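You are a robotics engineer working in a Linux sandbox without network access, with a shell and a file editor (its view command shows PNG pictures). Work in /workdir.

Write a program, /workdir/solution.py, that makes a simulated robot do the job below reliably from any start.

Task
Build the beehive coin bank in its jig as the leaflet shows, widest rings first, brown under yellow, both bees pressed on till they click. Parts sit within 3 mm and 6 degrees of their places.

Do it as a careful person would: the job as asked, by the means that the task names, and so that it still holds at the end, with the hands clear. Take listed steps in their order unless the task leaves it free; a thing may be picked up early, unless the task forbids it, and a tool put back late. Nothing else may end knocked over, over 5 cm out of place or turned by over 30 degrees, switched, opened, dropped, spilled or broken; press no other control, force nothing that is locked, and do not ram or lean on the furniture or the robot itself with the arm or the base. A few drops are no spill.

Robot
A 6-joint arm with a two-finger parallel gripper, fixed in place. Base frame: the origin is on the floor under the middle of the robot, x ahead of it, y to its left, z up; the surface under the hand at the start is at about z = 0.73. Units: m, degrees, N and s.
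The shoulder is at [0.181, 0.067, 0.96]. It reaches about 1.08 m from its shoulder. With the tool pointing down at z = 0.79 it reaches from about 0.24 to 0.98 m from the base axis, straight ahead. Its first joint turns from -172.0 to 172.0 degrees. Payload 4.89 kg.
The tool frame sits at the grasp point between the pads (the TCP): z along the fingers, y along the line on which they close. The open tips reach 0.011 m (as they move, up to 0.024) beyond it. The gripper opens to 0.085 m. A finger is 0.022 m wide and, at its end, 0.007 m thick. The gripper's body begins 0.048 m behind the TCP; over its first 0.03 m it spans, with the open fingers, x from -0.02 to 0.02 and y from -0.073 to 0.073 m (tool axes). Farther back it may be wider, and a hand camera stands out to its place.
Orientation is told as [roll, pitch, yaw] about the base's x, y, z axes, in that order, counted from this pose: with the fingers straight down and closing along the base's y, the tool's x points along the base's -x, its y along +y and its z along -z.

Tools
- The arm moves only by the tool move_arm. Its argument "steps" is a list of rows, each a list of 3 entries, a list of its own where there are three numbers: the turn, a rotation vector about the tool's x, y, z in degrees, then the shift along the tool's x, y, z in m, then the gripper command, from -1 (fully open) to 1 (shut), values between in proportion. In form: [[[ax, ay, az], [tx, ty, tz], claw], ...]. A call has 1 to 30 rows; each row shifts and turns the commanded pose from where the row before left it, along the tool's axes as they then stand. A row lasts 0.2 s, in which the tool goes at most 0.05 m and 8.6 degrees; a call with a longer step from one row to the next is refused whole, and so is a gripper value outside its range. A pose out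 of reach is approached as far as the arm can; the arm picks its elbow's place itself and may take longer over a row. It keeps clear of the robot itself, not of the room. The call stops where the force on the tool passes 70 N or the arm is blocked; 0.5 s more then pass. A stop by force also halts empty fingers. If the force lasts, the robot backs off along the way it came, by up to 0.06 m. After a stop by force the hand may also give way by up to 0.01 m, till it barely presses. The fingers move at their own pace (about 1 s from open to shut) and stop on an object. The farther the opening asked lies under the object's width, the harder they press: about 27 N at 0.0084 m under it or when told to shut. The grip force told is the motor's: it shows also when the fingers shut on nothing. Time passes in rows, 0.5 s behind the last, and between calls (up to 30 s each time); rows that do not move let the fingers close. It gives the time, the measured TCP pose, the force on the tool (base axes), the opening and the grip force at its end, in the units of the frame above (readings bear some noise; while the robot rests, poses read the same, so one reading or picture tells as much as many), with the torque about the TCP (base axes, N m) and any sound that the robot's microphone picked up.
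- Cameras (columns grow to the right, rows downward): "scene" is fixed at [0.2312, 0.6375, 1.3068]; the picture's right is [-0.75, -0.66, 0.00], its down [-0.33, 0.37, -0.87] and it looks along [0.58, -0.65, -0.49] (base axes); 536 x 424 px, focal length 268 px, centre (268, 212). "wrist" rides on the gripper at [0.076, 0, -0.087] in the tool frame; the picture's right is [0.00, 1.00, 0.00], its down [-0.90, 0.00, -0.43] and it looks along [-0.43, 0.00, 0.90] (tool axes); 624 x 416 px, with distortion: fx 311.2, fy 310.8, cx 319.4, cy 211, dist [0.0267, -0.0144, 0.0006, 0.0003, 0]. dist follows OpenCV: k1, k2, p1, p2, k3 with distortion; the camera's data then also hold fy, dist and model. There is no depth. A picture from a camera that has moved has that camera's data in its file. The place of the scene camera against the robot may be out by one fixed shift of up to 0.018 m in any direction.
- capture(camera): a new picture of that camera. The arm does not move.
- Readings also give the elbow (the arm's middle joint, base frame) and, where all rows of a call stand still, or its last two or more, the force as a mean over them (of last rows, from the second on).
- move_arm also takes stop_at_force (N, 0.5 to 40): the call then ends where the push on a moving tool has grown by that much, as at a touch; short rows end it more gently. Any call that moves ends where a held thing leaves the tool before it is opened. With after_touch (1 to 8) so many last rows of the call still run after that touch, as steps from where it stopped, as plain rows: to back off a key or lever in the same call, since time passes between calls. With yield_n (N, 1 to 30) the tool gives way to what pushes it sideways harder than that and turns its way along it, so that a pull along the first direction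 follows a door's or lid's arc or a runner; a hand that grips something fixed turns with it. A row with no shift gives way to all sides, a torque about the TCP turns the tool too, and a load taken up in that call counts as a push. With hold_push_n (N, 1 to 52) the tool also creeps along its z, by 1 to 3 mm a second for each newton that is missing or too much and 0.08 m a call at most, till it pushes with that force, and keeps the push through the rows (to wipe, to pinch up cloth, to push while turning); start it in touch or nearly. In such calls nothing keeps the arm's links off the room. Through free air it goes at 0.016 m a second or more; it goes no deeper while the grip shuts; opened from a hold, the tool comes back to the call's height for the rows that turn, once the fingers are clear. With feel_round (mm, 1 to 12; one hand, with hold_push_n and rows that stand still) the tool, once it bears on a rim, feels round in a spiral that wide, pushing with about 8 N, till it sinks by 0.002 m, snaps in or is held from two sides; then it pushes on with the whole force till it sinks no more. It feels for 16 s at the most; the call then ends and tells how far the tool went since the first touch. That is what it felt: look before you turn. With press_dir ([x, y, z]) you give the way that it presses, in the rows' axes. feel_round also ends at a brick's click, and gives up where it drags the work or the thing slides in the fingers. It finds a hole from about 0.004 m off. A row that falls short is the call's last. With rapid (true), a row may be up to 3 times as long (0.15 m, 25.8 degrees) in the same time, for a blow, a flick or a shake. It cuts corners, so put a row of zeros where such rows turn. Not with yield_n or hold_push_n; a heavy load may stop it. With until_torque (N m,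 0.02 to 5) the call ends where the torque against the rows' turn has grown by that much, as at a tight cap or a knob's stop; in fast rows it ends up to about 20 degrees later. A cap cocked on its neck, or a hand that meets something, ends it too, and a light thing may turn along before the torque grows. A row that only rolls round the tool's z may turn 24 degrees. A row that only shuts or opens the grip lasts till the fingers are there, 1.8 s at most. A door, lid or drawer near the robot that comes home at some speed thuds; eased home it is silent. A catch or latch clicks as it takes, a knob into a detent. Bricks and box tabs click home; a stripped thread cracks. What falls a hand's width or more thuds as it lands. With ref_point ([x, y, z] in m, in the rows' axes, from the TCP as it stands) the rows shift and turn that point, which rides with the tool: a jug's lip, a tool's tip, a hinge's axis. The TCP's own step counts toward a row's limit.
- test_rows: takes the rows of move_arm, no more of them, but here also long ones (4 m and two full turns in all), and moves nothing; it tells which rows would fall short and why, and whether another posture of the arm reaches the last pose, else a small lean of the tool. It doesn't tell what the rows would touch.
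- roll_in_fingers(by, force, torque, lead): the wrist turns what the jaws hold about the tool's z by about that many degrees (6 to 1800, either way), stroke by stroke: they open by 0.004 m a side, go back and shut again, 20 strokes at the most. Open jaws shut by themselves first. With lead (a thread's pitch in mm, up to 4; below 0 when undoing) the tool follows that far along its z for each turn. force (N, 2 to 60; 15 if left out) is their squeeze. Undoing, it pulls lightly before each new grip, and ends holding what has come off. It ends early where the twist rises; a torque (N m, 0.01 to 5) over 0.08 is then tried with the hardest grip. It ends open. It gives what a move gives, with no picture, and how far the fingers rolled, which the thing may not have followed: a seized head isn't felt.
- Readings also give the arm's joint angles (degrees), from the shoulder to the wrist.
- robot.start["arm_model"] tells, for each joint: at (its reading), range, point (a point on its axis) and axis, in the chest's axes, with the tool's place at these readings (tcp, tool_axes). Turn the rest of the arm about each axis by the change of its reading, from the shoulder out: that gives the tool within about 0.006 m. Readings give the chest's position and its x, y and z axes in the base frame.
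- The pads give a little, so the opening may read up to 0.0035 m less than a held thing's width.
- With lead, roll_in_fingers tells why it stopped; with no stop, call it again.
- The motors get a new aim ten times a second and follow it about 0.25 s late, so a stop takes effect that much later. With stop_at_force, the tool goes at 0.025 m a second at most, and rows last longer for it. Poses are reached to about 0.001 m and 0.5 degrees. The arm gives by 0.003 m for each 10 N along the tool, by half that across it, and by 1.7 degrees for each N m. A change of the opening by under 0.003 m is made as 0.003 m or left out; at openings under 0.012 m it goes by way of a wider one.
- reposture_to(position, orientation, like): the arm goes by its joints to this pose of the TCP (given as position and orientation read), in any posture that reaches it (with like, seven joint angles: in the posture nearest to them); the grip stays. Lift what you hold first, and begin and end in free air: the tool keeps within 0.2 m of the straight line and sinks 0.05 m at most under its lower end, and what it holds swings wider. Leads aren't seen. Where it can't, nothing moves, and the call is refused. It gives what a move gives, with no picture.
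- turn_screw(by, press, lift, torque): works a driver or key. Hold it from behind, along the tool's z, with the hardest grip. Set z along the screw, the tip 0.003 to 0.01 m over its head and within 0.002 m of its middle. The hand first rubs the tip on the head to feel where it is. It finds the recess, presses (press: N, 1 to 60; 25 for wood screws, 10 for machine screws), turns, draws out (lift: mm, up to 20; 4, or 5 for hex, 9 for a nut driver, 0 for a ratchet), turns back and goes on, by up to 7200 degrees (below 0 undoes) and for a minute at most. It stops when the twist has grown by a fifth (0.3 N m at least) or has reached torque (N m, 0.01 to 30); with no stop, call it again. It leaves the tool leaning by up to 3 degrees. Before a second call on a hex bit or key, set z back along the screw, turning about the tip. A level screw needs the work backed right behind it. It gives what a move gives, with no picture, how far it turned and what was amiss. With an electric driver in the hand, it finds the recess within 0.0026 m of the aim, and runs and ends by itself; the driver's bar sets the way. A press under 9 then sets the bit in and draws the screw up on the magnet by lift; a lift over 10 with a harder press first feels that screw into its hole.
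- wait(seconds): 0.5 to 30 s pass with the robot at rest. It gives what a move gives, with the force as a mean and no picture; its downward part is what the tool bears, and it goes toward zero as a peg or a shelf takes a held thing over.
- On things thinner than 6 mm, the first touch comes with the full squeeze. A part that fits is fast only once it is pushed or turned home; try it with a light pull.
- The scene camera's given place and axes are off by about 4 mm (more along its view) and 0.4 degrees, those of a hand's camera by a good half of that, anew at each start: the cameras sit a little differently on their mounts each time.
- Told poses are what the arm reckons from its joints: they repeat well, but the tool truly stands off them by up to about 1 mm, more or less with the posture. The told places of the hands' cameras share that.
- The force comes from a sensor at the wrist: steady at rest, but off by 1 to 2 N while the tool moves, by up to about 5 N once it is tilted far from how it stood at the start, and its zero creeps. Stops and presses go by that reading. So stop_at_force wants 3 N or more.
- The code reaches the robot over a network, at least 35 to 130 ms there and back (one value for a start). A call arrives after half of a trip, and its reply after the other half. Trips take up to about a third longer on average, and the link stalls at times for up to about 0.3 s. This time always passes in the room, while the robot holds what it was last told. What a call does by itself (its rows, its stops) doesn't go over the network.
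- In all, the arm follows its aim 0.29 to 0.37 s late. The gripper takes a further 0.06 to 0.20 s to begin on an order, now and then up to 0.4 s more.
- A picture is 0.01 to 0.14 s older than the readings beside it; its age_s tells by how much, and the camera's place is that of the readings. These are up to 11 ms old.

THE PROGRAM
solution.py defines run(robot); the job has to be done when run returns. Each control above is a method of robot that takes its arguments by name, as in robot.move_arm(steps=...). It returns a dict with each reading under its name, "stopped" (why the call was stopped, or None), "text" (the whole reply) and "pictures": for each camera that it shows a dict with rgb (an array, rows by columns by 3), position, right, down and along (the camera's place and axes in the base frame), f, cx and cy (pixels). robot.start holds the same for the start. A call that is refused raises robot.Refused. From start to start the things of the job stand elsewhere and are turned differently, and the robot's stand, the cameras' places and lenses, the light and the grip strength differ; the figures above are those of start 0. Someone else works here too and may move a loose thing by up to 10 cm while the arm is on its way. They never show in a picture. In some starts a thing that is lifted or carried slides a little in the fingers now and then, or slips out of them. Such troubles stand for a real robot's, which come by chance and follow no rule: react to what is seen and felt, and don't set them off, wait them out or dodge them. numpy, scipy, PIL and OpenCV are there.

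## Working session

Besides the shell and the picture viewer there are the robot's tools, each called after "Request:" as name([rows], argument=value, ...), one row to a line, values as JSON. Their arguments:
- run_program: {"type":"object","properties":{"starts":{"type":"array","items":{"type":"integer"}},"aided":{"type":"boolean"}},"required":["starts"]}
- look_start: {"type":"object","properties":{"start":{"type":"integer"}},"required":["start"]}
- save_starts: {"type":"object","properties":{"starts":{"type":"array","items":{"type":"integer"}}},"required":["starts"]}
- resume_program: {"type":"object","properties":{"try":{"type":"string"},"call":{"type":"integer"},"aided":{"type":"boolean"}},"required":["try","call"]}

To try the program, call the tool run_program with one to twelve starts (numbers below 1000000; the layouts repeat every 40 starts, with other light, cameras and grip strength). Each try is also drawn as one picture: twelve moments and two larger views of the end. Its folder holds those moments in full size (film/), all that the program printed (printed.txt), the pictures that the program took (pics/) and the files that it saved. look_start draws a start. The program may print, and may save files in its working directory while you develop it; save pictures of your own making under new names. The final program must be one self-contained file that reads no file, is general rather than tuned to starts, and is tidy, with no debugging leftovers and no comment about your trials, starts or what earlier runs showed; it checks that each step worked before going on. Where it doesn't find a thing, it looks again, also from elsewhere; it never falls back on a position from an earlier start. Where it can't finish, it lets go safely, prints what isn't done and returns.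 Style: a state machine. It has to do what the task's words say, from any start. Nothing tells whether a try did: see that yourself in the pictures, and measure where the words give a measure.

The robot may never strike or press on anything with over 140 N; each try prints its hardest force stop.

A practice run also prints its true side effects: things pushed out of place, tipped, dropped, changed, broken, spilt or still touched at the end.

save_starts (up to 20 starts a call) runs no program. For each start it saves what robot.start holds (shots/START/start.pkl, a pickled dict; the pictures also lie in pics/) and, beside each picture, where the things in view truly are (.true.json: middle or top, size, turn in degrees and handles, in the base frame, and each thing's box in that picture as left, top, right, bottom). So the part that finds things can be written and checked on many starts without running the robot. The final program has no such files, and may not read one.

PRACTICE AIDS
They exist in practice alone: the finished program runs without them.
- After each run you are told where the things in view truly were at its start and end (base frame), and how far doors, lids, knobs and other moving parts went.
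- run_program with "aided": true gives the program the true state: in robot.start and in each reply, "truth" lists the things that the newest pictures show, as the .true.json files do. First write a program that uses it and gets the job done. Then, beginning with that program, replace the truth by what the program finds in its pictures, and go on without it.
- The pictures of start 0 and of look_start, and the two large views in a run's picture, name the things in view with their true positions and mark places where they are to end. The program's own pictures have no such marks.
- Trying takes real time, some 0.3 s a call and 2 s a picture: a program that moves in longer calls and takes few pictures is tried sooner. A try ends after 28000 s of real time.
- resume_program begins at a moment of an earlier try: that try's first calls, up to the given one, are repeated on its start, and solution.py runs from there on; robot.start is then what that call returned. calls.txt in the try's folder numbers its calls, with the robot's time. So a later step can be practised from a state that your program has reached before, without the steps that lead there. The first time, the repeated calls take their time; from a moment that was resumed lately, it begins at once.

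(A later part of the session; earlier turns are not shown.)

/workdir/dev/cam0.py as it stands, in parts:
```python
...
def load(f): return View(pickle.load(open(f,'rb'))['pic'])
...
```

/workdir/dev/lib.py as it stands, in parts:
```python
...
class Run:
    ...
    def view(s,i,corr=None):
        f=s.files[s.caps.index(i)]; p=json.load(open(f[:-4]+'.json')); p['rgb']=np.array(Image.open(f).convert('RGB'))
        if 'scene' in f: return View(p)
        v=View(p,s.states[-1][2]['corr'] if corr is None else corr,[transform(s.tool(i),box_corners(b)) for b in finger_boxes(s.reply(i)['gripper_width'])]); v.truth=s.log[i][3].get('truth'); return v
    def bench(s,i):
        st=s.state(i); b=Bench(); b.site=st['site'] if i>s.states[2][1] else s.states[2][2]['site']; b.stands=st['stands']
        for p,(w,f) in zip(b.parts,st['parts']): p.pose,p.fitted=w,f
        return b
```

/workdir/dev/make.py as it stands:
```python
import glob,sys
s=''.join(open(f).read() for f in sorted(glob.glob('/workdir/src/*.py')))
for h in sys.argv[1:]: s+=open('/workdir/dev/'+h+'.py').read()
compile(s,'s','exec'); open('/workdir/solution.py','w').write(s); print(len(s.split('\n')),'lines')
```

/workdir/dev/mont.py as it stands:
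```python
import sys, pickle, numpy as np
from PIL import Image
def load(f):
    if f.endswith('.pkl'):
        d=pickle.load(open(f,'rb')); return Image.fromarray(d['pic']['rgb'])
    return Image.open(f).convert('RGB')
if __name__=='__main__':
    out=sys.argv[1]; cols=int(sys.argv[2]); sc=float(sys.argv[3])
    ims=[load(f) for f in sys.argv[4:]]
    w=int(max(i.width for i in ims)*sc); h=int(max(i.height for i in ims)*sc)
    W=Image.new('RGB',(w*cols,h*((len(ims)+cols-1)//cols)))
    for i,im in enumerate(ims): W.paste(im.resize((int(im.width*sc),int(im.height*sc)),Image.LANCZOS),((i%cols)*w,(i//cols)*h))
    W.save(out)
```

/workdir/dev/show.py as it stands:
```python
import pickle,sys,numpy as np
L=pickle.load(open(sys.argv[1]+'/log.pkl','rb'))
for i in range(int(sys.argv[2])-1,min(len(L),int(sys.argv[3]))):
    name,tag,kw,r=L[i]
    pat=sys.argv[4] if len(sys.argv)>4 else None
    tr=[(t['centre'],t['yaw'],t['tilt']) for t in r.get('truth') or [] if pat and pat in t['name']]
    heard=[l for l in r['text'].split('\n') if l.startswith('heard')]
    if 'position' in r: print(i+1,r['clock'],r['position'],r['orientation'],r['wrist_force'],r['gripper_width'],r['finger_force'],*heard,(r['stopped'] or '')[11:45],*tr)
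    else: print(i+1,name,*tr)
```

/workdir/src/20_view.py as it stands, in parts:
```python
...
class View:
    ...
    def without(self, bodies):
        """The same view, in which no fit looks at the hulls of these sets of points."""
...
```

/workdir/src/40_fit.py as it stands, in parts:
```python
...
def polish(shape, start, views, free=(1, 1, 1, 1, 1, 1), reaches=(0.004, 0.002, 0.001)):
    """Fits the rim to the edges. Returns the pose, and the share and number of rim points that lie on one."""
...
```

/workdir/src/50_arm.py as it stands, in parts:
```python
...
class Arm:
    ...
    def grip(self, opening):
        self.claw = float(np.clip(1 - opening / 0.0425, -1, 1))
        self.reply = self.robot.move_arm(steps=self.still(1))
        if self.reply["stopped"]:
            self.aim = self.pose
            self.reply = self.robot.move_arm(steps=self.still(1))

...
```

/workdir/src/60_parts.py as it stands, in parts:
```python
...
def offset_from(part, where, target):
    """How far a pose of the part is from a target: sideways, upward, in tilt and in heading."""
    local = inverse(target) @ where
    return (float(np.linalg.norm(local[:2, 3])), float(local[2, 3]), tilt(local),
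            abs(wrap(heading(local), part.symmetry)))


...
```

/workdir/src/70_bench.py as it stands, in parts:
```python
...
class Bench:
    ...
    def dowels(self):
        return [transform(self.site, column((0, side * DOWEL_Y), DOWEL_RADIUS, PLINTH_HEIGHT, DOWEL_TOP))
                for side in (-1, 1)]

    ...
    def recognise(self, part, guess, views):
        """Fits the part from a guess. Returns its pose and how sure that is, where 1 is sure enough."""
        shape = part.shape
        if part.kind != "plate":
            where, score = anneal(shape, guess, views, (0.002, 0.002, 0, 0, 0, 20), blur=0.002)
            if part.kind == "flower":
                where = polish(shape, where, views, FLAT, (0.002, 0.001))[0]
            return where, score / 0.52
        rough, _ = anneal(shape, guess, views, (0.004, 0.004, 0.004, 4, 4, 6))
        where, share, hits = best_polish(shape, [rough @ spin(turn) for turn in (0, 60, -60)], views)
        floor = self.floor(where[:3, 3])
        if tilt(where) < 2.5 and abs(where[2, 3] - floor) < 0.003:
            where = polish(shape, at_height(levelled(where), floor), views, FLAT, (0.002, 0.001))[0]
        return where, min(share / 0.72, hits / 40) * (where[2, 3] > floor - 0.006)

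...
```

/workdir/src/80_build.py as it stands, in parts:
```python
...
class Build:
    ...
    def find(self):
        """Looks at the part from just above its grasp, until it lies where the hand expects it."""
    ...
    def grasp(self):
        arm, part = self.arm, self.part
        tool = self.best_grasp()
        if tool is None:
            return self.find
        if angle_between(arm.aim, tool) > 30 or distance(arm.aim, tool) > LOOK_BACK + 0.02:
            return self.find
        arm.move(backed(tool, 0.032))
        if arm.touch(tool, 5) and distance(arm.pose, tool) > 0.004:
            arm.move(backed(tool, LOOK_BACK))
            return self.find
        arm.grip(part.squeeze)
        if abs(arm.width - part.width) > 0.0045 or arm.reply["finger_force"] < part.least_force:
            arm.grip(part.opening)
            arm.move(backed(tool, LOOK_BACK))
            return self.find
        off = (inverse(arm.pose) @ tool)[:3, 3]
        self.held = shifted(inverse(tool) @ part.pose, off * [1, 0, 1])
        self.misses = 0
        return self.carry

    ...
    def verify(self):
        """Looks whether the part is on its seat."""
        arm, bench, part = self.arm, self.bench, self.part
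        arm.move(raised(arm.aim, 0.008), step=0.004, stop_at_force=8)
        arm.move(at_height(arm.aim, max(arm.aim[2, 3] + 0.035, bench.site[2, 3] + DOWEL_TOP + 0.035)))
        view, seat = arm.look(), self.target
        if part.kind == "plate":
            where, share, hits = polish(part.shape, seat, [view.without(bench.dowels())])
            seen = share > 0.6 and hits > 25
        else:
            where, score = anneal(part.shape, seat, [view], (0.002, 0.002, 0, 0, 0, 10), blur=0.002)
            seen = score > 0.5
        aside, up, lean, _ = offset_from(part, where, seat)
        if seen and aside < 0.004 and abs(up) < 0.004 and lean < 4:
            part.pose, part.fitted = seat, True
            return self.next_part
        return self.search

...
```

View /tmp/a.png

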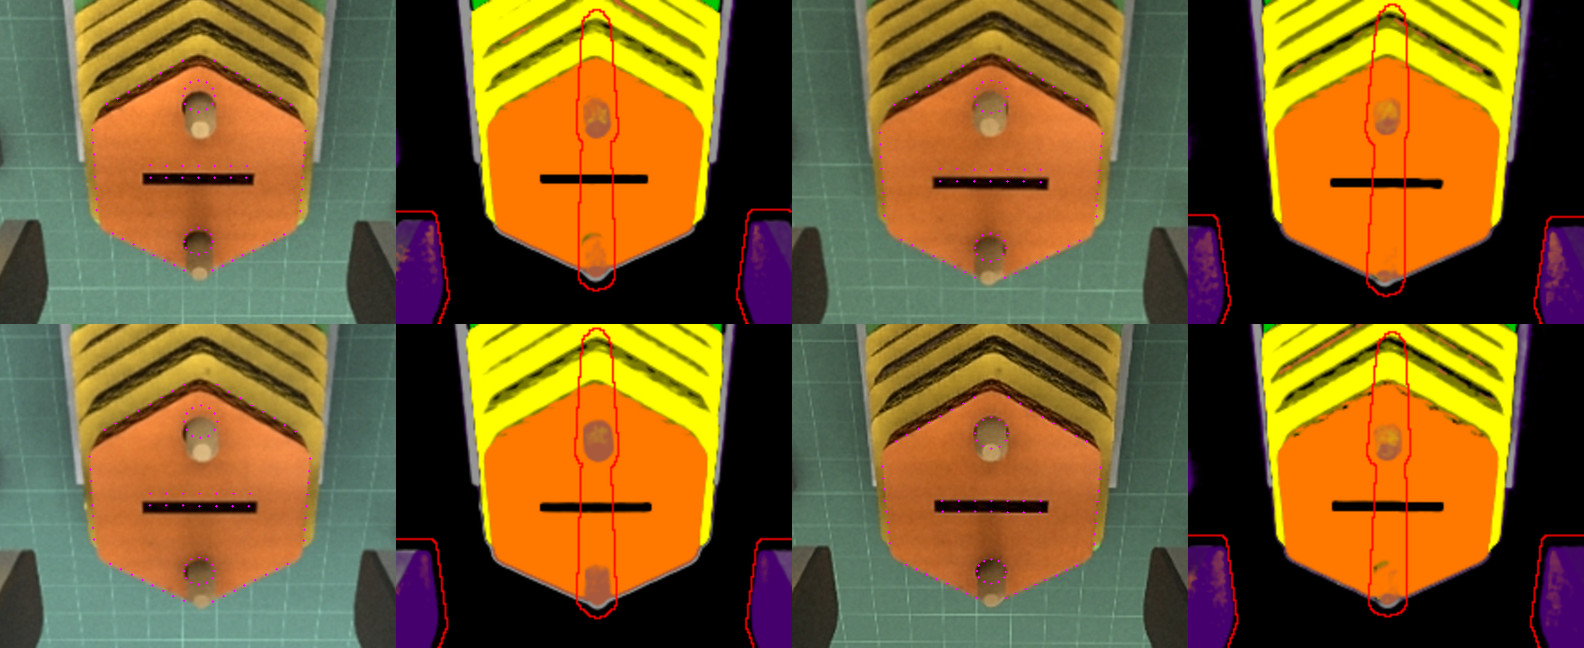

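```bash
cd /workdir && python3 dev/show.py runs/010_start5 173 221 flower | cut -c1-210; for s in 3 6 8 9; do grep -E "(grasp|carry|align|insert):.*flower" runs/010_start$s/trace.txt | cut -c1-130; done; python3 - <<'E'
import pickle
L=pickle.load(open('/workdir/runs/010_start5/log.pkl','rb'))
for i in (175,176,177,184,203,204): print(i+1,L[i][2], L[i][3]['text'][:700],'\n')
E
```

```text
173 capture ([0.905, 0.005, 0.776], -90.0, 0) ([0.905, 0.095, 0.776], -90.0, 0)
174 297.4 [0.9043, 0.0046, 0.8403] [0.0, -0.1, 89.7] [-0.3, 0.1, 0.1] 0.0436 0.1  ([0.905, 0.005, 0.776], -90.0, 0) ([0.905, 0.095, 0.776], -90.0, 0)
175 299.6 [0.9042, 0.0046, 0.8094] [0.0, -0.1, 89.7] [-0.2, -0.3, 0.1] 0.0436 0.0  ([0.905, 0.005, 0.776], -90.0, 0) ([0.905, 0.095, 0.776], -90.0, 0)
176 301.1 [0.9042, 0.0047, 0.8096] [0.0, -0.1, 89.7] [0.0, 0.5, 0.8] 0.022 5.2  ([0.905, 0.005, 0.776], -90.0, 2) ([0.905, 0.095, 0.776], -90.0, 0)
177 302.4 [0.9041, 0.0047, 0.8087] [0.4, 0.2, 89.7] [0.0, 0.3, 0.0] 0.044 0.1  ([0.907, 0.005, 0.776], -90.0, 6) ([0.905, 0.095, 0.776], -90.0, 0)
178 303.7 [0.9044, 0.0048, 0.8691] [0.2, 0.2, 89.7] [-0.1, 0.1, -0.1] 0.044 0.1  ([0.907, 0.005, 0.776], -90.0, 5) ([0.905, 0.095, 0.776], -90.0, 0)
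179 304.6 [0.9044, 0.0048, 0.869] [0.2, 0.2, 89.7] [-0.4, 0.4, -0.2] 0.044 0.0  ([0.907, 0.005, 0.776], -90.0, 5) ([0.905, 0.095, 0.776], -90.0, 0)
180 305.8 [0.9044, 0.0048, 0.869] [0.2, 0.2, 89.7] [-0.3, 0.2, -0.3] 0.044 0.0  ([0.907, 0.005, 0.776], -90.0, 5) ([0.905, 0.095, 0.776], -90.0, 0)
181 capture ([0.907, 0.005, 0.776], -90.0, 5) ([0.905, 0.095, 0.776], -90.0, 0)
182 307.2 [0.9089, 0.0049, 0.841] [0.1, 0.2, 88.7] [-0.2, 0.2, 0.0] 0.044 0.1  ([0.907, 0.005, 0.776], -90.0, 5) ([0.905, 0.095, 0.776], -90.0, 0)
183 309.4 [0.9085, 0.005, 0.8088] [-0.2, -0.1, 88.7] [0.2, 0.2, 0.6] 0.044 0.0  ([0.907, 0.005, 0.776], -90.0, 5) ([0.905, 0.095, 0.776], -90.0, 0)
184 311.4 [0.9088, 0.0045, 0.8091] [-0.2, -0.1, 88.7] [-0.2, 0.5, 0.1] 0.0248 4.4 row 1: the held thing left the too ([0.907, 0.005, 0.777], -90.0, 5) ([0.905, 0.095, 0.776], -90.0, 0)
185 312.4 [0.9088, 0.0045, 0.8089] [-0.2, -0.1, 88.7] [-0.1, 0.7, 0.7] 0.0268 10.2 row 1: the held thing left the too ([0.907, 0.005, 0.776], -90.0, 6) ([0.905, 0.095, 0.776], -90.0, 0)
186 314.0 [0.9088, 0.0046, 0.8254] [-0.2, -0.1, 88.7] [0.2, 0.2, 0.1] 0.0232 1.7  ([0.907, 0.005, 0.792], -90.0, 6) ([0.905, 0.095, 0.776], -90.0, 0)
187 317.9 [0.7535, 0.1173, 0.8383] [0.1, 0.1, 89.6] [0.2, 0.3, -0.1] 0.0232 2.4  ([0.751, 0.117, 0.805], -89.0, 6) ([0.905, 0.095, 0.776], -90.0, 0)
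188 capture ([0.751, 0.117, 0.805], -89.0, 6) ([0.905, 0.095, 0.776], -90.0, 0)
189 319.2 [0.754, 0.1179, 0.8373] [0.1, 0.2, 89.6] [0.1, 0.3, -0.3] 0.0232 2.6  ([0.752, 0.118, 0.804], -89.0, 6) ([0.905, 0.095, 0.776], -90.0, 0)
190 320.7 [0.7539, 0.118, 0.8266] [-0.1, -0.1, 90.0] [-0.1, 0.5, -0.6] 0.0232 1.8 row 4: the force on the tool chang ([0.752, 0.118, 0.795], -88.0, 4) ([0.905, 0.095, 0.776], -90.0, 0)
191 321.8 [0.7539, 0.1178, 0.8402] [-0.1, -0.1, 90.0] [-0.3, 0.2, -0.5] 0.0232 2.0  ([0.752, 0.118, 0.808], -88.0, 4) ([0.905, 0.095, 0.776], -90.0, 0)
192 capture ([0.752, 0.118, 0.808], -88.0, 4) ([0.905, 0.095, 0.776], -90.0, 0)
193 323.1 [0.7543, 0.1173, 0.8363] [-0.1, -0.1, 90.0] [-0.3, 0.4, -0.2] 0.0232 1.8  ([0.753, 0.117, 0.804], -88.0, 4) ([0.905, 0.095, 0.776], -90.0, 0)
194 324.8 [0.754, 0.1172, 0.8131] [-0.1, -0.1, 90.0] [-0.4, 0.2, 2.7] 0.0232 2.5  ([0.753, 0.117, 0.782], -88.0, 3) ([0.905, 0.095, 0.776], -90.0, 0)
195 326.1 [0.754, 0.1173, 0.8118] [-0.1, -0.1, 90.0] [0.1, 0.5, -0.1] 0.0368 0.1  ([0.752, 0.117, 0.782], -88.0, 0) ([0.905, 0.095, 0.776], -90.0, 0)
196 327.4 [0.754, 0.1171, 0.8195] [-0.1, -0.1, 90.0] [-0.2, -0.2, -0.2] 0.0368 0.1  ([0.753, 0.117, 0.782], -88.0, 0) ([0.905, 0.095, 0.776], -90.0, 0)
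197 328.9 [0.7537, 0.1174, 0.9232] [-0.1, -0.1, 90.0] [0.0, 0.2, 0.1] 0.0368 0.0  ([0.753, 0.117, 0.782], -88.0, 0) ([0.905, 0.095, 0.776], -90.0, 0)
198 capture ([0.753, 0.117, 0.782], -88.0, 0) ([0.905, 0.095, 0.776], -90.0, 0)
199 330.3 [0.7536, 0.1173, 0.9233] [-0.1, -0.1, 90.0] [0.0, 0.1, -0.2] 0.0436 0.0  ([0.753, 0.117, 0.782], -88.0, 0) ([0.905, 0.095, 0.776], -90.0, 0)
200 333.1 [0.9054, 0.0939, 0.8694] [-0.1, -0.1, 90.0] [0.4, 0.3, 0.4] 0.0436 0.0  ([0.753, 0.117, 0.782], -88.0, 0) ([0.905, 0.095, 0.776], -90.0, 0)
201 capture ([0.753, 0.117, 0.782], -88.0, 0) ([0.905, 0.095, 0.776], -90.0, 0)
202 334.5 [0.9045, 0.0957, 0.8413] [-0.1, -0.1, 90.0] [-0.1, 0.2, 0.0] 0.0436 0.1  ([0.753, 0.117, 0.782], -88.0, 0) ([0.905, 0.095, 0.776], -90.0, 0)
203 336.6 [0.9045, 0.0947, 0.8093] [0.3, 0.1, 89.6] [0.1, 0.2, 0.2] 0.0436 0.1  ([0.753, 0.117, 0.782], -88.0, 0) ([0.905, 0.095, 0.776], -90.0, 0)
204 338.1 [0.9044, 0.0947, 0.81] [0.3, 0.1, 89.6] [-0.1, 0.2, 2.9] 0.0224 4.7  ([0.753, 0.117, 0.782], -88.0, 0) ([0.905, 0.095, 0.776], -90.0, 1)
205 339.6 [0.9045, 0.0947, 0.8092] [0.3, 0.1, 89.6] [-0.2, 0.4, 0.2] 0.0444 0.1  ([0.753, 0.117, 0.782], -88.0, 0) ([0.905, 0.095, 0.776], -90.0, 0)
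206 340.9 [0.9045, 0.0945, 0.8693] [0.2, 0.1, 89.6] [-0.4, 0.4, -0.4] 0.0444 0.0  ([0.753, 0.117, 0.782], -88.0, 0) ([0.905, 0.095, 0.776], -90.0, 0)
207 341.9 [0.9045, 0.0945, 0.8692] [0.3, 0.1, 89.6] [-0.1, 0.0, -0.4] 0.0444 0.1  ([0.753, 0.117, 0.782], -88.0, 0) ([0.905, 0.095, 0.776], -90.0, 0)
208 343.0 [0.9045, 0.0945, 0.8693] [0.3, 0.1, 89.6] [-0.2, 0.2, -0.4] 0.0444 0.0  ([0.753, 0.117, 0.782], -88.0, 0) ([0.905, 0.095, 0.776], -90.0, 0)
209 capture ([0.753, 0.117, 0.782], -88.0, 0) ([0.905, 0.095, 0.776], -90.0, 0)
210 344.5 [0.9045, 0.0948, 0.8407] [-0.2, -0.1, 90.1] [-0.2, 0.4, 0.2] 0.0444 0.1  ([0.753, 0.117, 0.782], -88.0, 0) ([0.905, 0.095, 0.776], -90.0, 0)
211 346.6 [0.9045, 0.0947, 0.8097] [-0.2, -0.1, 90.1] [0.1, 0.0, -0.2] 0.0444 0.0  ([0.753, 0.117, 0.782], -88.0, 0) ([0.905, 0.095, 0.776], -90.0, 0)
212 348.1 [0.9045, 0.0947, 0.8099] [-0.2, -0.1, 90.1] [-0.1, 0.1, 1.4] 0.024 2.3  ([0.753, 0.117, 0.782], -88.0, 0) ([0.905, 0.095, 0.776], -90.0, 1)
213 349.6 [0.9043, 0.0947, 0.8253] [-0.2, -0.1, 90.1] [-0.5, 0.1, -0.4] 0.024 2.4  ([0.753, 0.117, 0.782], -88.0, 0) ([0.905, 0.095, 0.792], -90.0, 1)
214 353.6 [0.7542, -0.0186, 0.8399] [-0.1, 0.2, 90.1] [0.2, 0.1, 0.0] 0.024 2.6  ([0.753, 0.117, 0.782], -88.0, 0) ([0.754, -0.018, 0.806], -90.0, 1)
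215 capture ([0.753, 0.117, 0.782], -88.0, 0) ([0.754, -0.018, 0.806], -90.0, 1)
216 354.9 [0.7532, -0.0191, 0.8382] [-0.1, 0.2, 90.1] [-0.1, 0.0, 0.0] 0.024 2.4  ([0.753, 0.117, 0.782], -88.0, 0) ([0.754, -0.019, 0.804], -90.0, 1)
217 357.0 [0.754, -0.018, 0.8155] [-0.1, 0.2, 89.6] [-0.2, 0.4, 0.5] 0.024 2.6 row 5: the force on the tool chang ([0.753, 0.117, 0.782], -88.0, 0) ([0.754, -0.018, 0.782], -90.0, 1)
218 358.1 [0.754, -0.0179, 0.8155] [-0.1, 0.2, 89.6] [-0.2, 0.3, 0.2] 0.0372 0.0  ([0.753, 0.117, 0.782], -88.0, 0) ([0.754, -0.018, 0.782], -90.0, 1)
219 359.4 [0.7537, -0.018, 0.8233] [0.0, 0.2, 89.6] [0.0, 0.3, -0.2] 0.0372 0.1  ([0.753, 0.117, 0.782], -88.0, 0) ([0.754, -0.018, 0.782], -90.0, 0)
220 360.9 [0.7534, -0.0183, 0.9234] [-0.1, 0.2, 89.6] [-0.3, 0.2, -0.7] 0.0372 0.0  ([0.753, 0.117, 0.782], -88.0, 0) ([0.754, -0.018, 0.782], -90.0, 0)
221 capture ([0.753, 0.117, 0.782], -88.0, 0) ([0.754, -0.018, 0.782], -90.0, 0)
 176  311.2 cpu 0.1 grasp:pink flower                w24.1 f2.4 held [-0.6  0.  60.1]  
 178  316.8 cpu 0.1 carry:pink flower                w24.1 f2.2 held [-0.6  0.  60.1]  
 179  316.8 cpu 0.1 align:pink flower                w24.1 f2.2 held [-0.6  0.  60.9] err [-0.4  0.1 -0.7] yaw -0.2 tilt 0.1/1 
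 182  321.1 cpu 0.0 insert:pink flower               w37.6 f0.1  
 191  333.3 cpu 0.1 grasp:blue flower                w24.1 f2.3 held [-0.1  0.  59.6]  
 193  338.9 cpu 0.1 carry:blue flower                w24.1 f2.2 held [-0.1  0.  59.6]  
 194  338.9 cpu 0.1 align:blue flower                w24.1 f2.2 held [-0.1  0.  60.5] err [ 0.2 -0.9 -1.3] yaw -0.2 tilt 0.1/1 
 197  343.6 cpu 0.0 insert:blue flower               w37.2 f0.1  
 176  317.1 cpu 0.1 grasp:pink flower                w24.0 f2.5 held [ 0.2  0.  59.7]  
 178  322.9 cpu 0.1 carry:pink flower                w24.0 f2.2 held [ 0.2  0.  59.7]  
 179  322.9 cpu 0.1 align:pink flower                w24.0 f2.2 held [ 0.2  0.  59.5] err [ 0.4 -0.2 -0.5] yaw 0.3 tilt 0.3/1 
 182  327.8 cpu 0.0 insert:pink flower               w37.6 f0.0  
 191  340.7 cpu 0.1 grasp:blue flower                w24.0 f3.5 held [-0.1  0.  59.9]  
 193  346.3 cpu 0.1 carry:blue flower                w24.0 f2.3 held [-0.1  0.  59.9]  
 194  346.3 cpu 0.1 align:blue flower                w24.0 f2.3 held [-0.1  0.  60.8] err [ 0.2 -0.7 -1.5] yaw -0.6 tilt 0.1/1 
 197  350.9 cpu 0.0 insert:blue flower               w37.6 f0.0  
 176  306.5 cpu 0.1 grasp:pink flower                w23.7 f2.6 held [-0.1  0.  59.3]  
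 178  312.0 cpu 0.1 carry:pink flower                w23.7 f2.9 held [-0.1  0.  59.3]  
 179  312.0 cpu 0.2 align:pink flower                w23.7 f2.9 held [-0.1  0.  59.3] err [ 0.4  0.4 -0.5] yaw -0.3 tilt 0.1/0 
 182  316.4 cpu 0.0 insert:pink flower               w37.1 f0.1  
 191  328.7 cpu 0.1 grasp:blue flower                w23.7 f2.6 held [-0.2  0.  60.3]  
 193  334.2 cpu 0.1 carry:blue flower                w23.7 f2.8 held [-0.2  0.  60.3]  
 194  334.2 cpu 0.2 align:blue flower                w23.7 f2.8 held [-0.2 -0.  61.3] err [ 0.1  0.3 -1. ] yaw -0.3 tilt 0.1/0 
 197  338.9 cpu 0.0 insert:blue flower               w36.8 f0.0  
 176  305.6 cpu 0.1 grasp:pink flower                w25.5 f9.4 held [ 0.2  0.  59.8]  
 178  311.1 cpu 0.1 carry:pink flower                w23.6 f2.6 held [ 0.2  0.  59.8]  
 179  311.1 cpu 0.2 align:pink flower                w23.6 f2.6 held [ 0.2  0.  62. ] err [ 0.4 -0.2 -0.7] yaw 4.2 tilt 0.1/1 
 182  315.7 cpu 0.0 insert:pink flower               w37.2 f0.1  
 191  327.7 cpu 0.1 grasp:blue flower                w23.9 f3.1 held [ 0.7  0.  60. ]  
 193  333.2 cpu 0.1 carry:blue flower                w23.9 f2.1 held [ 0.7  0.  60. ]  
 194  333.2 cpu 0.1 align:blue flower                w23.9 f2.1 held [ 0.7  0.  61.4] err [-0.2 -0.  -1.9] yaw 0.3 tilt 0.1/1 
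 197  337.9 cpu 0.0 insert:blue flower               w37.6 f0.0  
176 {'steps': [[[0, 0, 0], [0, 0, 0], 0.47058823529411775]]} clock: 301.1
position: [0.9042, 0.0047, 0.8096]
orientation: [0.0, -0.1, 89.7]
wrist_force: [0.0, 0.5, 0.8]
mean force: [-0.23, 0.14, 0.39]
torque: [-0.03, -0.03, 0.03]
gripper_width: 0.022
finger_force: 5.2
joint angles: [-8.8, 58.7, 0.0, 50.5, 109.2, 89.9, -98.6]
elbow: [0.4201, -0.049, 1.1809]
joints allow a turn about the tool's z of: [270.0, -70.0]
chest position: [0.0001, -0.0001, 0.9599]
chest axes: [[1.0, 0.0, 0.0], [0.0, 1.0, 0.0], [0.0, 0.0, 1.0]] 

177 {'steps': [[[0, 0, 0], [0, 0, 0], -0.0352941176470587]]} clock: 302.4
position: [0.9041, 0.0047, 0.8087]
orientation: [0.4, 0.2, 89.7]
wrist_force: [0.0, 0.3, 0.0]
mean force: [-0.19, 0.07, 0.29]
torque: [-0.04, -0.01, 0.01]
gripper_width: 0.044
finger_force: 0.1
joint angles: [-8.7, 59.1, 0.0, 49.9, 108.6, 90.2, -98.5]
elbow: [0.4209, -0.0479, 1.179]
joints allow a turn about the tool's z of: [270.0, -70.0]
chest position: [0.0001, -0.0001, 0.9599]
chest axes: [[1.0, 0.0, 0.0], [0.0, 1.0, 0.0], [0.0, 0.0, 1.0]] 

178 {'steps': [[[-1.6931022002331388e-05, 0.019999995885904412, -0.016167930273538206], [-5.094980403691669e-05, -7.663983800021423e-05, -0.029991906592155004], -0.0352941176470587], [[-1.1287349383409482e-05, 0.01999999827473363, -0.016167932243539677], [-4.045902577036638e-05, -7.664387236416825e-05, -0.029991922568650242], -0.0352941176470587], [[0.0, 0.0, 1.242395083554205e-17], [0.0, 1.1102230246251565e-16, 0.0], -0.0352941176470587]]} clock: 303.7
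position: [0.9044, 0.0048, 0.8691]
orientation: [0.2, 0.2, 89.7]
wrist_force: [-0.1, 0.1, -0.1]
torque: [-0.02, -0.02, -0.01]
gripper_width: 0.044
finger_force: 0.1
joint angles: [-8.7, 55.9, 0.0, 46.9, 102.7, 90.2, -98.5]
elbow: [0.4091, -0.0469, 1.1982]
joints allow a turn about the tool's z of: [270.0, -70.0]
chest position: [0.0001, -0.0001, 0.9599]
chest axes: [[1.0, 0.0, 0.0], [0.0, 1.0, 0.0], [0.0, 0.0, 1.0]] 

185 {'steps': [[[0, 0, 0], [0, 0, 0], 0.47058823529411775]]} clock: 312.4
position: [0.9088, 0.0045, 0.8089]
orientation: [-0.2, -0.1, 88.7]
wrist_force: [-0.1, 0.7, 0.7]
mean force: [-0.08, 0.5, 0.06]
torque: [-0.1, 0.01, 0.0]
gripper_width: 0.0268
finger_force: 10.2
joint angles: [-8.8, 59.4, 0.0, 49.2, 108.9, 89.9, -97.6]
elbow: [0.4231, -0.049, 1.1759]
joints allow a turn about the tool's z of: [270.0, -70.0]
chest position: [0.0001, -0.0001, 0.9599]
chest axes: [[1.0, 0.0, 0.0], [0.0, 1.0, 0.0], [0.0, 0.0, 1.0]]
stopped in row 1: the held thing left the tool; the commanded pose is now the measured one 

204 {'steps': [[[0, 0, 0], [0, 0, 0], 0.47058823529411775]]} clock: 338.1
position: [0.9044, 0.0947, 0.81]
orientation: [0.3, 0.1, 89.6]
wrist_force: [-0.1, 0.2, 2.9]
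mean force: [-0.28, 0.3, 1.69]
torque: [-0.02, 0.08, 0.0]
gripper_width: 0.0224
finger_force: 4.7
joint angles: [-2.6, 59.9, 0.0, 48.1, 107.7, 90.1, -92.3]
elbow: [0.427, -0.01, 1.1731]
joints allow a turn about the tool's z of: [260.0, -80.0]
chest position: [0.0, -0.0001, 0.9599]
chest axes: [[1.0, 0.0, 0.0001], [0.0, 1.0, 0.0], [-0.0001, 0.0, 1.0]] 

205 {'steps': [[[0, 0, 0], [0, 0, 0], -0.0352941176470587]]} clock: 339.6
position: [0.9045, 0.0947, 0.8092]
orientation: [0.3, 0.1, 89.6]
wrist_force: [-0.2, 0.4, 0.2]
mean force: [-0.14, 0.26, 0.86]
torque: [-0.06, -0.04, 0.01]
gripper_width: 0.0444
finger_force: 0.1
joint angles: [-2.6, 59.9, 0.0, 48.2, 107.8, 90.1, -92.3]
elbow: [0.428, -0.01, 1.173]
joints allow a turn about the tool's z of: [260.0, -80.0]
chest position: [0.0001, -0.0001, 0.9599]
chest axes: [[1.0, 0.0, 0.0], [0.0, 1.0, 0.0], [0.0, 0.0, 1.0]] 
```

```bash
cd /workdir && grep -n "flower" runs/010_start3/trace.txt | head -4; sed -n 170,178p runs/010_start3/calls.txt; cat > dev/x1.py <<'E'

def run(robot):
    print(list(robot.start.keys()))
    def g(o):
        r=robot.move_arm(steps=[[[0,0,0],[0,0,0],1-o/0.0425]]); r2=robot.wait(seconds=1.0)
        print(o,r['gripper_width'],r['finger_force'],r2['gripper_width'],r2['finger_force'],r2['wrist_force'],r['stopped'],r.get('heard'),[(t['centre'],t['yaw'],t['tilt'],t.get('size')) for t in r2['truth'] if 'pink' in t['name']])
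    robot.capture(camera='wrist')
    for o in (0.026,0.0225,0.019,0.0155,0.012,0.0): g(o); robot.capture(camera='wrist')
    g(0.044); robot.capture(camera='wrist')
    robot.move_arm(steps=[[[0,0,0],[0,0,-0.04],0]]*2); robot.capture(camera='wrist')
E
python3 dev/make.py x1
```

```text
82: 173  306.1 cpu 0.4 find:pink flower                 w43.6 f0.1 err [-0.3 -0.5  0.2] yaw -0.1 tilt 0.0/0 
83: 176  311.2 cpu 0.1 grasp:pink flower                w24.1 f2.4 held [-0.6  0.  60.1]  
84: 178  316.8 cpu 0.1 carry:pink flower                w24.1 f2.2 held [-0.6  0.  60.1]  
85: 179  316.8 cpu 0.1 align:pink flower                w24.1 f2.2 held [-0.6  0.  60.9] err [-0.4  0.1 -0.7] yaw -0.2 tilt 0.1/1 
170 301.9 s capture
171 303.6 s move_arm
172 306.1 s move_arm
173 306.2 s capture
174 307.7 s move_arm
175 309.9 s move_arm
176 311.2 s move_arm
177 312.8 s move_arm
178 316.8 s move_arm
1123 lines
```

Request:
resume_program(try="010_start3", call=175, aided=true)

```text
start 3: the program ran to its end; ended at 333 s after 24 calls; force stops 0; side effects: hive pink broken; picture: runs/011_start3/film.png
truly, at the start (base frame, m): widest brown ring middle [0.835, -0.283, 0.756], turned -90.0 degrees; widest yellow ring middle [0.835, 0.283, 0.756], turned -90.0 degrees; wide brown ring middle [0.898, 0.172, 0.756], turned -90.0 degrees; wide yellow ring middle [0.898, -0.172, 0.756], turned -90.0 degrees; narrow brown ring middle [0.75, -0.172, 0.756], turned -90.0 degrees; narrow yellow ring middle [0.75, 0.172, 0.756], turned -90.0 degrees; narrowest brown ring middle [0.69, 0.283, 0.756], turned -90.0 degrees; narrowest yellow ring middle [0.69, -0.283, 0.756], turned -90.0 degrees; slotted hive roof middle [0.672, 0.0, 0.756], turned -90.0 degrees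; pink card flower middle [0.905, -0.045, 0.776], turned -90.0 degrees; blue card flower middle [0.905, 0.045, 0.776], turned -90.0 degrees; bee cap middle [0.672, 0.082, 0.763], turned -90.0 degrees
truly, at the end (base frame, m): widest brown ring middle [0.791, 0.0, 0.774], turned -90.0 degrees; widest yellow ring middle [0.79, -0.001, 0.786], turned -90.0 degrees; wide brown ring middle [0.79, 0.0, 0.798], turned -90.0 degrees; wide yellow ring middle [0.79, -0.001, 0.81], turned -89.0 degrees; narrow brown ring middle [0.791, -0.001, 0.822], turned -90.0 degrees; narrow yellow ring middle [0.79, 0.0, 0.834], turned -90.0 degrees; narrowest brown ring middle [0.79, -0.001, 0.846], turned -90.0 degrees; narrowest yellow ring middle [0.79, -0.001, 0.858], turned -90.0 degrees; slotted hive roof middle [0.79, 0.0, 0.87], turned -90.0 degrees; pink card flower middle [0.899, -0.045, 0.775], turned -90.0 degrees; blue card flower middle [0.905, 0.045, 0.776], turned -90.0 degrees; bee cap middle [0.79, 0.022, 0.891], turned -90.0 degrees; bee cap middle [0.79, -0.022, 0.891], turned -90.0 degrees; beehive leaflet middle [1.055, 0.0, 0.863], turned -90.0 degrees; hive plinth middle [0.79, 0.0, 0.82], turned -90.0 degrees; beehive board middle [0.79, 0.0, 0.747], turned -90.0 degrees
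['stopped', 'text', 'clock', 'position', 'orientation', 'wrist_force', 'torque', 'gripper_width', 'finger_force', 'joint angles', 'elbow', "joints allow a turn about the tool's z of", 'chest position', 'chest axes', 'truth', 'pictures', 'arm_model']
0.026 0.0264 1.0 0.0264 1.3 [0.2, -0.5, 1.2] None None [([0.905, -0.045, 0.776], -90.0, 1, [0.031, 0.031, 0.052])]
0.0225 0.0237 2.8 0.0237 3.1 [0.1, -0.5, 0.4] None None [([0.905, -0.045, 0.776], -90.0, 1, [0.031, 0.031, 0.052])]
0.019 0.0212 6.4 0.0212 6.4 [0.2, -0.6, 0.3] None None [([0.905, -0.045, 0.776], -90.0, 1, [0.031, 0.031, 0.052])]
0.0155 0.0189 10.8 0.0189 10.4 [-0.1, -0.2, 2.4] None None [([0.905, -0.045, 0.776], -90.0, 1, [0.031, 0.031, 0.052])]
0.012 0.0164 14.3 0.0164 14.0 [-0.2, -0.3, 2.3] None None [([0.905, -0.045, 0.776], -90.0, 1, [0.031, 0.031, 0.052])]
0.0 0.01 23.2 0.01 23.5 [0.5, -0.4, 2.4] None None [([0.905, -0.045, 0.776], -90.0, 2, [0.031, 0.031, 0.052])]
0.044 0.0436 0.0 0.0436 0.0 [0.2, -0.2, 0.0] None None [([0.899, -0.045, 0.775], -90.0, 21, [0.031, 0.031, 0.052])]
```

```bash
cd /workdir; cat runs/011_start3/printed.txt | tail -5; ls runs/011_start3 runs/011_start3/pics | head -40; python3 dev/mont.py /tmp/a.png 3 0.6 $(ls runs/011_start3/pics/*wrist.png | tail -9)
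```

```text
0.019 0.0212 6.4 0.0212 6.4 [0.2, -0.6, 0.3] None None [([0.905, -0.045, 0.776], -90.0, 1, [0.031, 0.031, 0.052])]
0.0155 0.0189 10.8 0.0189 10.4 [-0.1, -0.2, 2.4] None None [([0.905, -0.045, 0.776], -90.0, 1, [0.031, 0.031, 0.052])]
0.012 0.0164 14.3 0.0164 14.0 [-0.2, -0.3, 2.3] None None [([0.905, -0.045, 0.776], -90.0, 1, [0.031, 0.031, 0.052])]
0.0 0.01 23.2 0.01 23.5 [0.5, -0.4, 2.4] None None [([0.905, -0.045, 0.776], -90.0, 2, [0.031, 0.031, 0.052])]
0.044 0.0436 0.0 0.0436 0.0 [0.2, -0.2, 0.0] None None [([0.899, -0.045, 0.775], -90.0, 21, [0.031, 0.031, 0.052])]
runs/011_start3:
calls.txt
film
film.png
pics
printed.txt
solution.py

runs/011_start3/pics:
209_wrist.json
209_wrist.png
212_wrist.json
212_wrist.png
216_wrist.json
216_wrist.png
219_wrist.json
219_wrist.png
222_wrist.json
222_wrist.png
225_wrist.json
225_wrist.png
228_wrist.json
228_wrist.png
232_wrist.json
232_wrist.png
234_wrist.json
234_wrist.png
```

View /tmp/a.png

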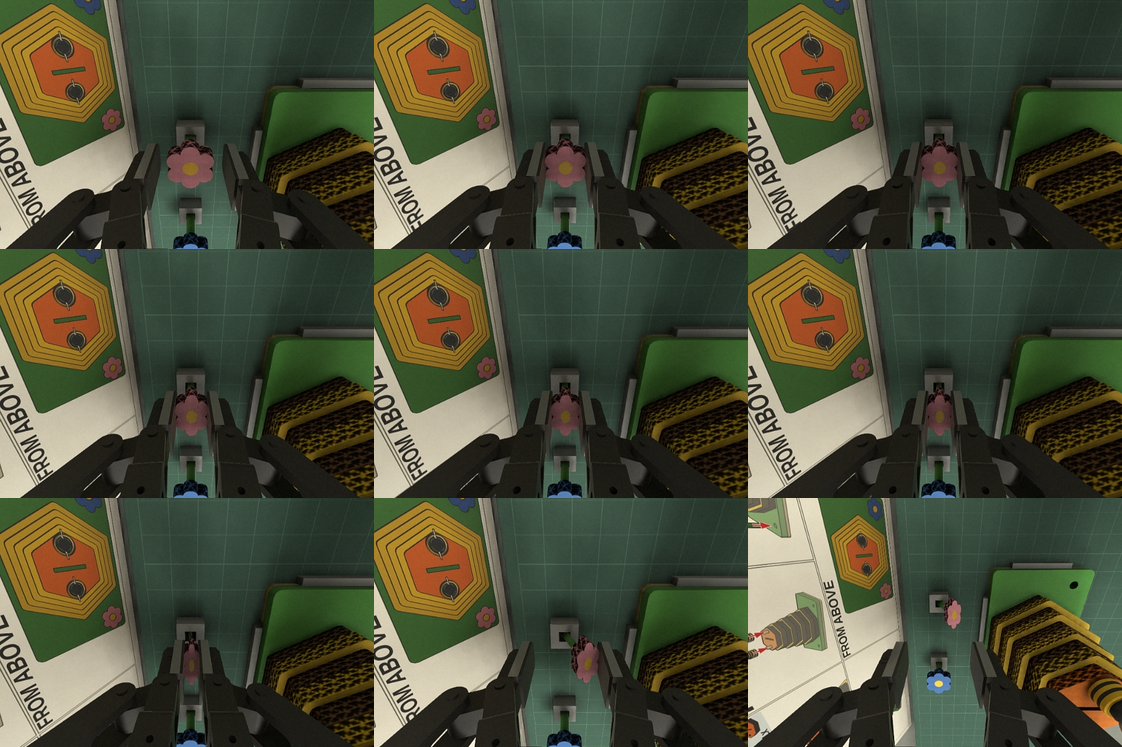

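```bash
cd /workdir && cat > dev/x1.py <<'E'

def run(robot):
    def g(o):
        r=robot.move_arm(steps=[[[0,0,0],[0,0,0],1-o/0.0425]]); r2=robot.wait(seconds=2.0)
        print(o,r['gripper_width'],r['finger_force'],r2['gripper_width'],r2['finger_force'],r['stopped'],r.get('heard'))
    for o in (0.026,0.0225,0.0165,0.044,0.026,0.0225,0.044): g(o)
    robot.move_arm(steps=[[[0,0,0],[0,0,-0.04],0]]*2); robot.capture(camera='wrist')
E
python3 dev/make.py x1
```

```text
1120 lines
```

Request:
resume_program(try="010_start3", call=175)

```text
start 3: the program ran to its end; ended at 340 s after 16 calls; force stops 0; side effects: none; picture: runs/012_start3/film.png
truly, at the start (base frame, m): widest brown ring middle [0.835, -0.283, 0.756], turned -90.0 degrees; widest yellow ring middle [0.835, 0.283, 0.756], turned -90.0 degrees; wide brown ring middle [0.898, 0.172, 0.756], turned -90.0 degrees; wide yellow ring middle [0.898, -0.172, 0.756], turned -90.0 degrees; narrow brown ring middle [0.75, -0.172, 0.756], turned -90.0 degrees; narrow yellow ring middle [0.75, 0.172, 0.756], turned -90.0 degrees; narrowest brown ring middle [0.69, 0.283, 0.756], turned -90.0 degrees; narrowest yellow ring middle [0.69, -0.283, 0.756], turned -90.0 degrees; slotted hive roof middle [0.672, 0.0, 0.756], turned -90.0 degrees; pink card flower middle [0.905, -0.045, 0.776], turned -90.0 degrees; blue card flower middle [0.905, 0.045, 0.776], turned -90.0 degrees; bee cap middle [0.672, 0.082, 0.763], turned -90.0 degrees
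truly, at the end (base frame, m): widest brown ring middle [0.791, 0.0, 0.774], turned -90.0 degrees; widest yellow ring middle [0.79, -0.001, 0.786], turned -90.0 degrees; wide brown ring middle [0.79, 0.0, 0.798], turned -90.0 degrees; wide yellow ring middle [0.79, -0.001, 0.81], turned -89.0 degrees; narrow brown ring middle [0.791, -0.001, 0.822], turned -90.0 degrees; narrow yellow ring middle [0.79, 0.0, 0.834], turned -90.0 degrees; narrowest brown ring middle [0.79, -0.001, 0.846], turned -90.0 degrees; narrowest yellow ring middle [0.79, -0.001, 0.858], turned -90.0 degrees; slotted hive roof middle [0.79, 0.0, 0.87], turned -90.0 degrees; pink card flower middle [0.905, -0.045, 0.776], turned -90.0 degrees; blue card flower middle [0.905, 0.045, 0.776], turned -90.0 degrees; bee cap middle [0.79, 0.022, 0.891], turned -90.0 degrees; bee cap middle [0.79, -0.022, 0.891], turned -90.0 degrees; beehive leaflet middle [1.055, 0.0, 0.863], turned -90.0 degrees; hive plinth middle [0.79, 0.0, 0.82], turned -90.0 degrees; beehive board middle [0.79, 0.0, 0.747], turned -90.0 degrees
0.026 0.0264 1.6 0.0264 0.6 None None
0.0225 0.0237 2.5 0.0237 2.6 None None
0.0165 0.02 8.2 0.02 8.3 None None
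0.044 0.0439 0.0 0.0439 0.0 None None
0.026 0.0264 0.7 0.0264 0.6 None None
0.0225 0.0237 2.1 0.0237 1.8 None None
0.044 0.0439 0.1 0.0439 0.1 None None
```

```bash
cd /workdir && python3 - <<'E'
import re
def sub(f,a,b):
    s=open(f).read(); assert s.count(a)==1,(f,a,s.count(a)); open(f,'w').write(s.replace(a,b))
sub('src/80_build.py','polish(part.shape, seat, [view.without(bench.dowels())])','polish(part.shape, seat, [view.without(bench.dowels())], reaches=(0.0015, 0.001))')
sub('src/80_build.py','''        arm.grip(part.squeeze)
        if abs(arm.width - part.width) > 0.0045 or''','''        if part.kind == "flower":
            arm.grip(part.width - 0.001)
        arm.grip(part.squeeze)
        if abs(arm.width - part.width) > 0.006 or''')
E
cat > /tmp/t.py <<'E'
exec(open('/workdir/dev/lib.py').read())
for s in (4,0,1,3,5,6,8,9):
    R=Run(f'/workdir/runs/010_start{s}'); o=[]
    for i in R.find('verify:'):
        v=R.view(i); b=R.bench(i); p=[p for p in b.parts if p.name==R.log[i][1][7:]][0]
        if p.kind!='plate': continue
        seat=b.seat(p)
        w,share,hits=polish(p.shape,seat,[v.without(b.dowels())],reaches=(0.0015,0.001))
        a,u,l,_=offset_from(p,w,seat); o.append(f'{share:.2f}/{hits}/{u*1000:.1f}/{l:.1f}')
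    print(s,*o)
E
python3 /tmp/t.py; python3 dev/make.py hook
```

```text
4 1.00/113/-1.1/0.5 1.00/110/-0.6/0.3 0.90/87/0.9/1.7 1.00/100/-0.9/0.6 0.97/86/-0.0/0.6 0.98/85/-0.5/0.2 0.99/72/-1.2/0.2 0.96/68/-0.7/0.3 1.00/53/-1.5/0.5
0 1.00/114/-1.4/0.8 1.00/109/-0.8/0.4 1.00/97/-1.3/0.2 0.97/94/-1.0/0.6 0.98/88/0.2/0.6 0.98/85/-1.3/0.5 0.99/74/-1.2/0.4 0.96/67/-1.0/0.6 0.98/53/-1.4/1.0
1 1.00/112/-0.8/0.7 1.00/109/-0.8/0.4 0.91/88/0.5/2.3 0.99/95/-0.9/0.5 0.98/85/0.8/0.8 0.99/86/-0.6/0.5 0.86/63/2.1/1.9 0.94/68/-0.7/0.3 0.98/51/-1.2/0.4
3 1.00/113/-1.2/0.5 1.00/109/-0.8/0.2 0.99/96/0.1/1.4 1.00/97/-0.7/0.3 1.00/90/-1.0/0.9 0.99/86/-0.7/0.2 0.99/72/-1.0/0.3 0.96/68/-0.9/0.1 0.98/53/-1.2/0.2
5 1.00/111/-1.0/0.6 0.99/111/-0.7/0.6 0.99/97/0.1/1.2 0.99/96/-0.7/0.5 0.99/88/0.9/0.9 0.97/85/-0.4/0.2 0.99/73/-0.8/0.3 0.94/68/-0.7/0.3 0.98/54/-1.0/0.6
6 0.99/110/-1.0/0.5 1.00/109/-0.4/0.4 0.99/96/-0.1/0.7 0.96/96/-0.6/0.4 1.00/89/0.4/1.2 0.98/85/-0.8/0.5 0.88/65/2.4/2.0 0.99/71/-0.8/0.6 0.98/54/-0.7/0.5
8 1.00/112/-1.0/0.7 1.00/113/-0.1/0.4 0.91/89/-0.5/2.3 0.97/96/-0.8/0.6 0.87/78/0.7/1.3 0.99/86/-0.7/0.6 0.96/72/-0.6/1.8 0.96/68/-0.9/0.4 0.96/51/-1.2/0.3
9 1.00/111/-0.6/0.3 1.00/111/-0.3/0.1 0.99/98/-0.8/0.1 0.99/96/-0.7/0.2 1.00/90/-1.0/0.9 1.00/87/-0.7/0.3 0.99/72/-1.0/0.1 0.96/68/-0.8/0.2 1.00/52/-1.3/0.7
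1158 lines
```

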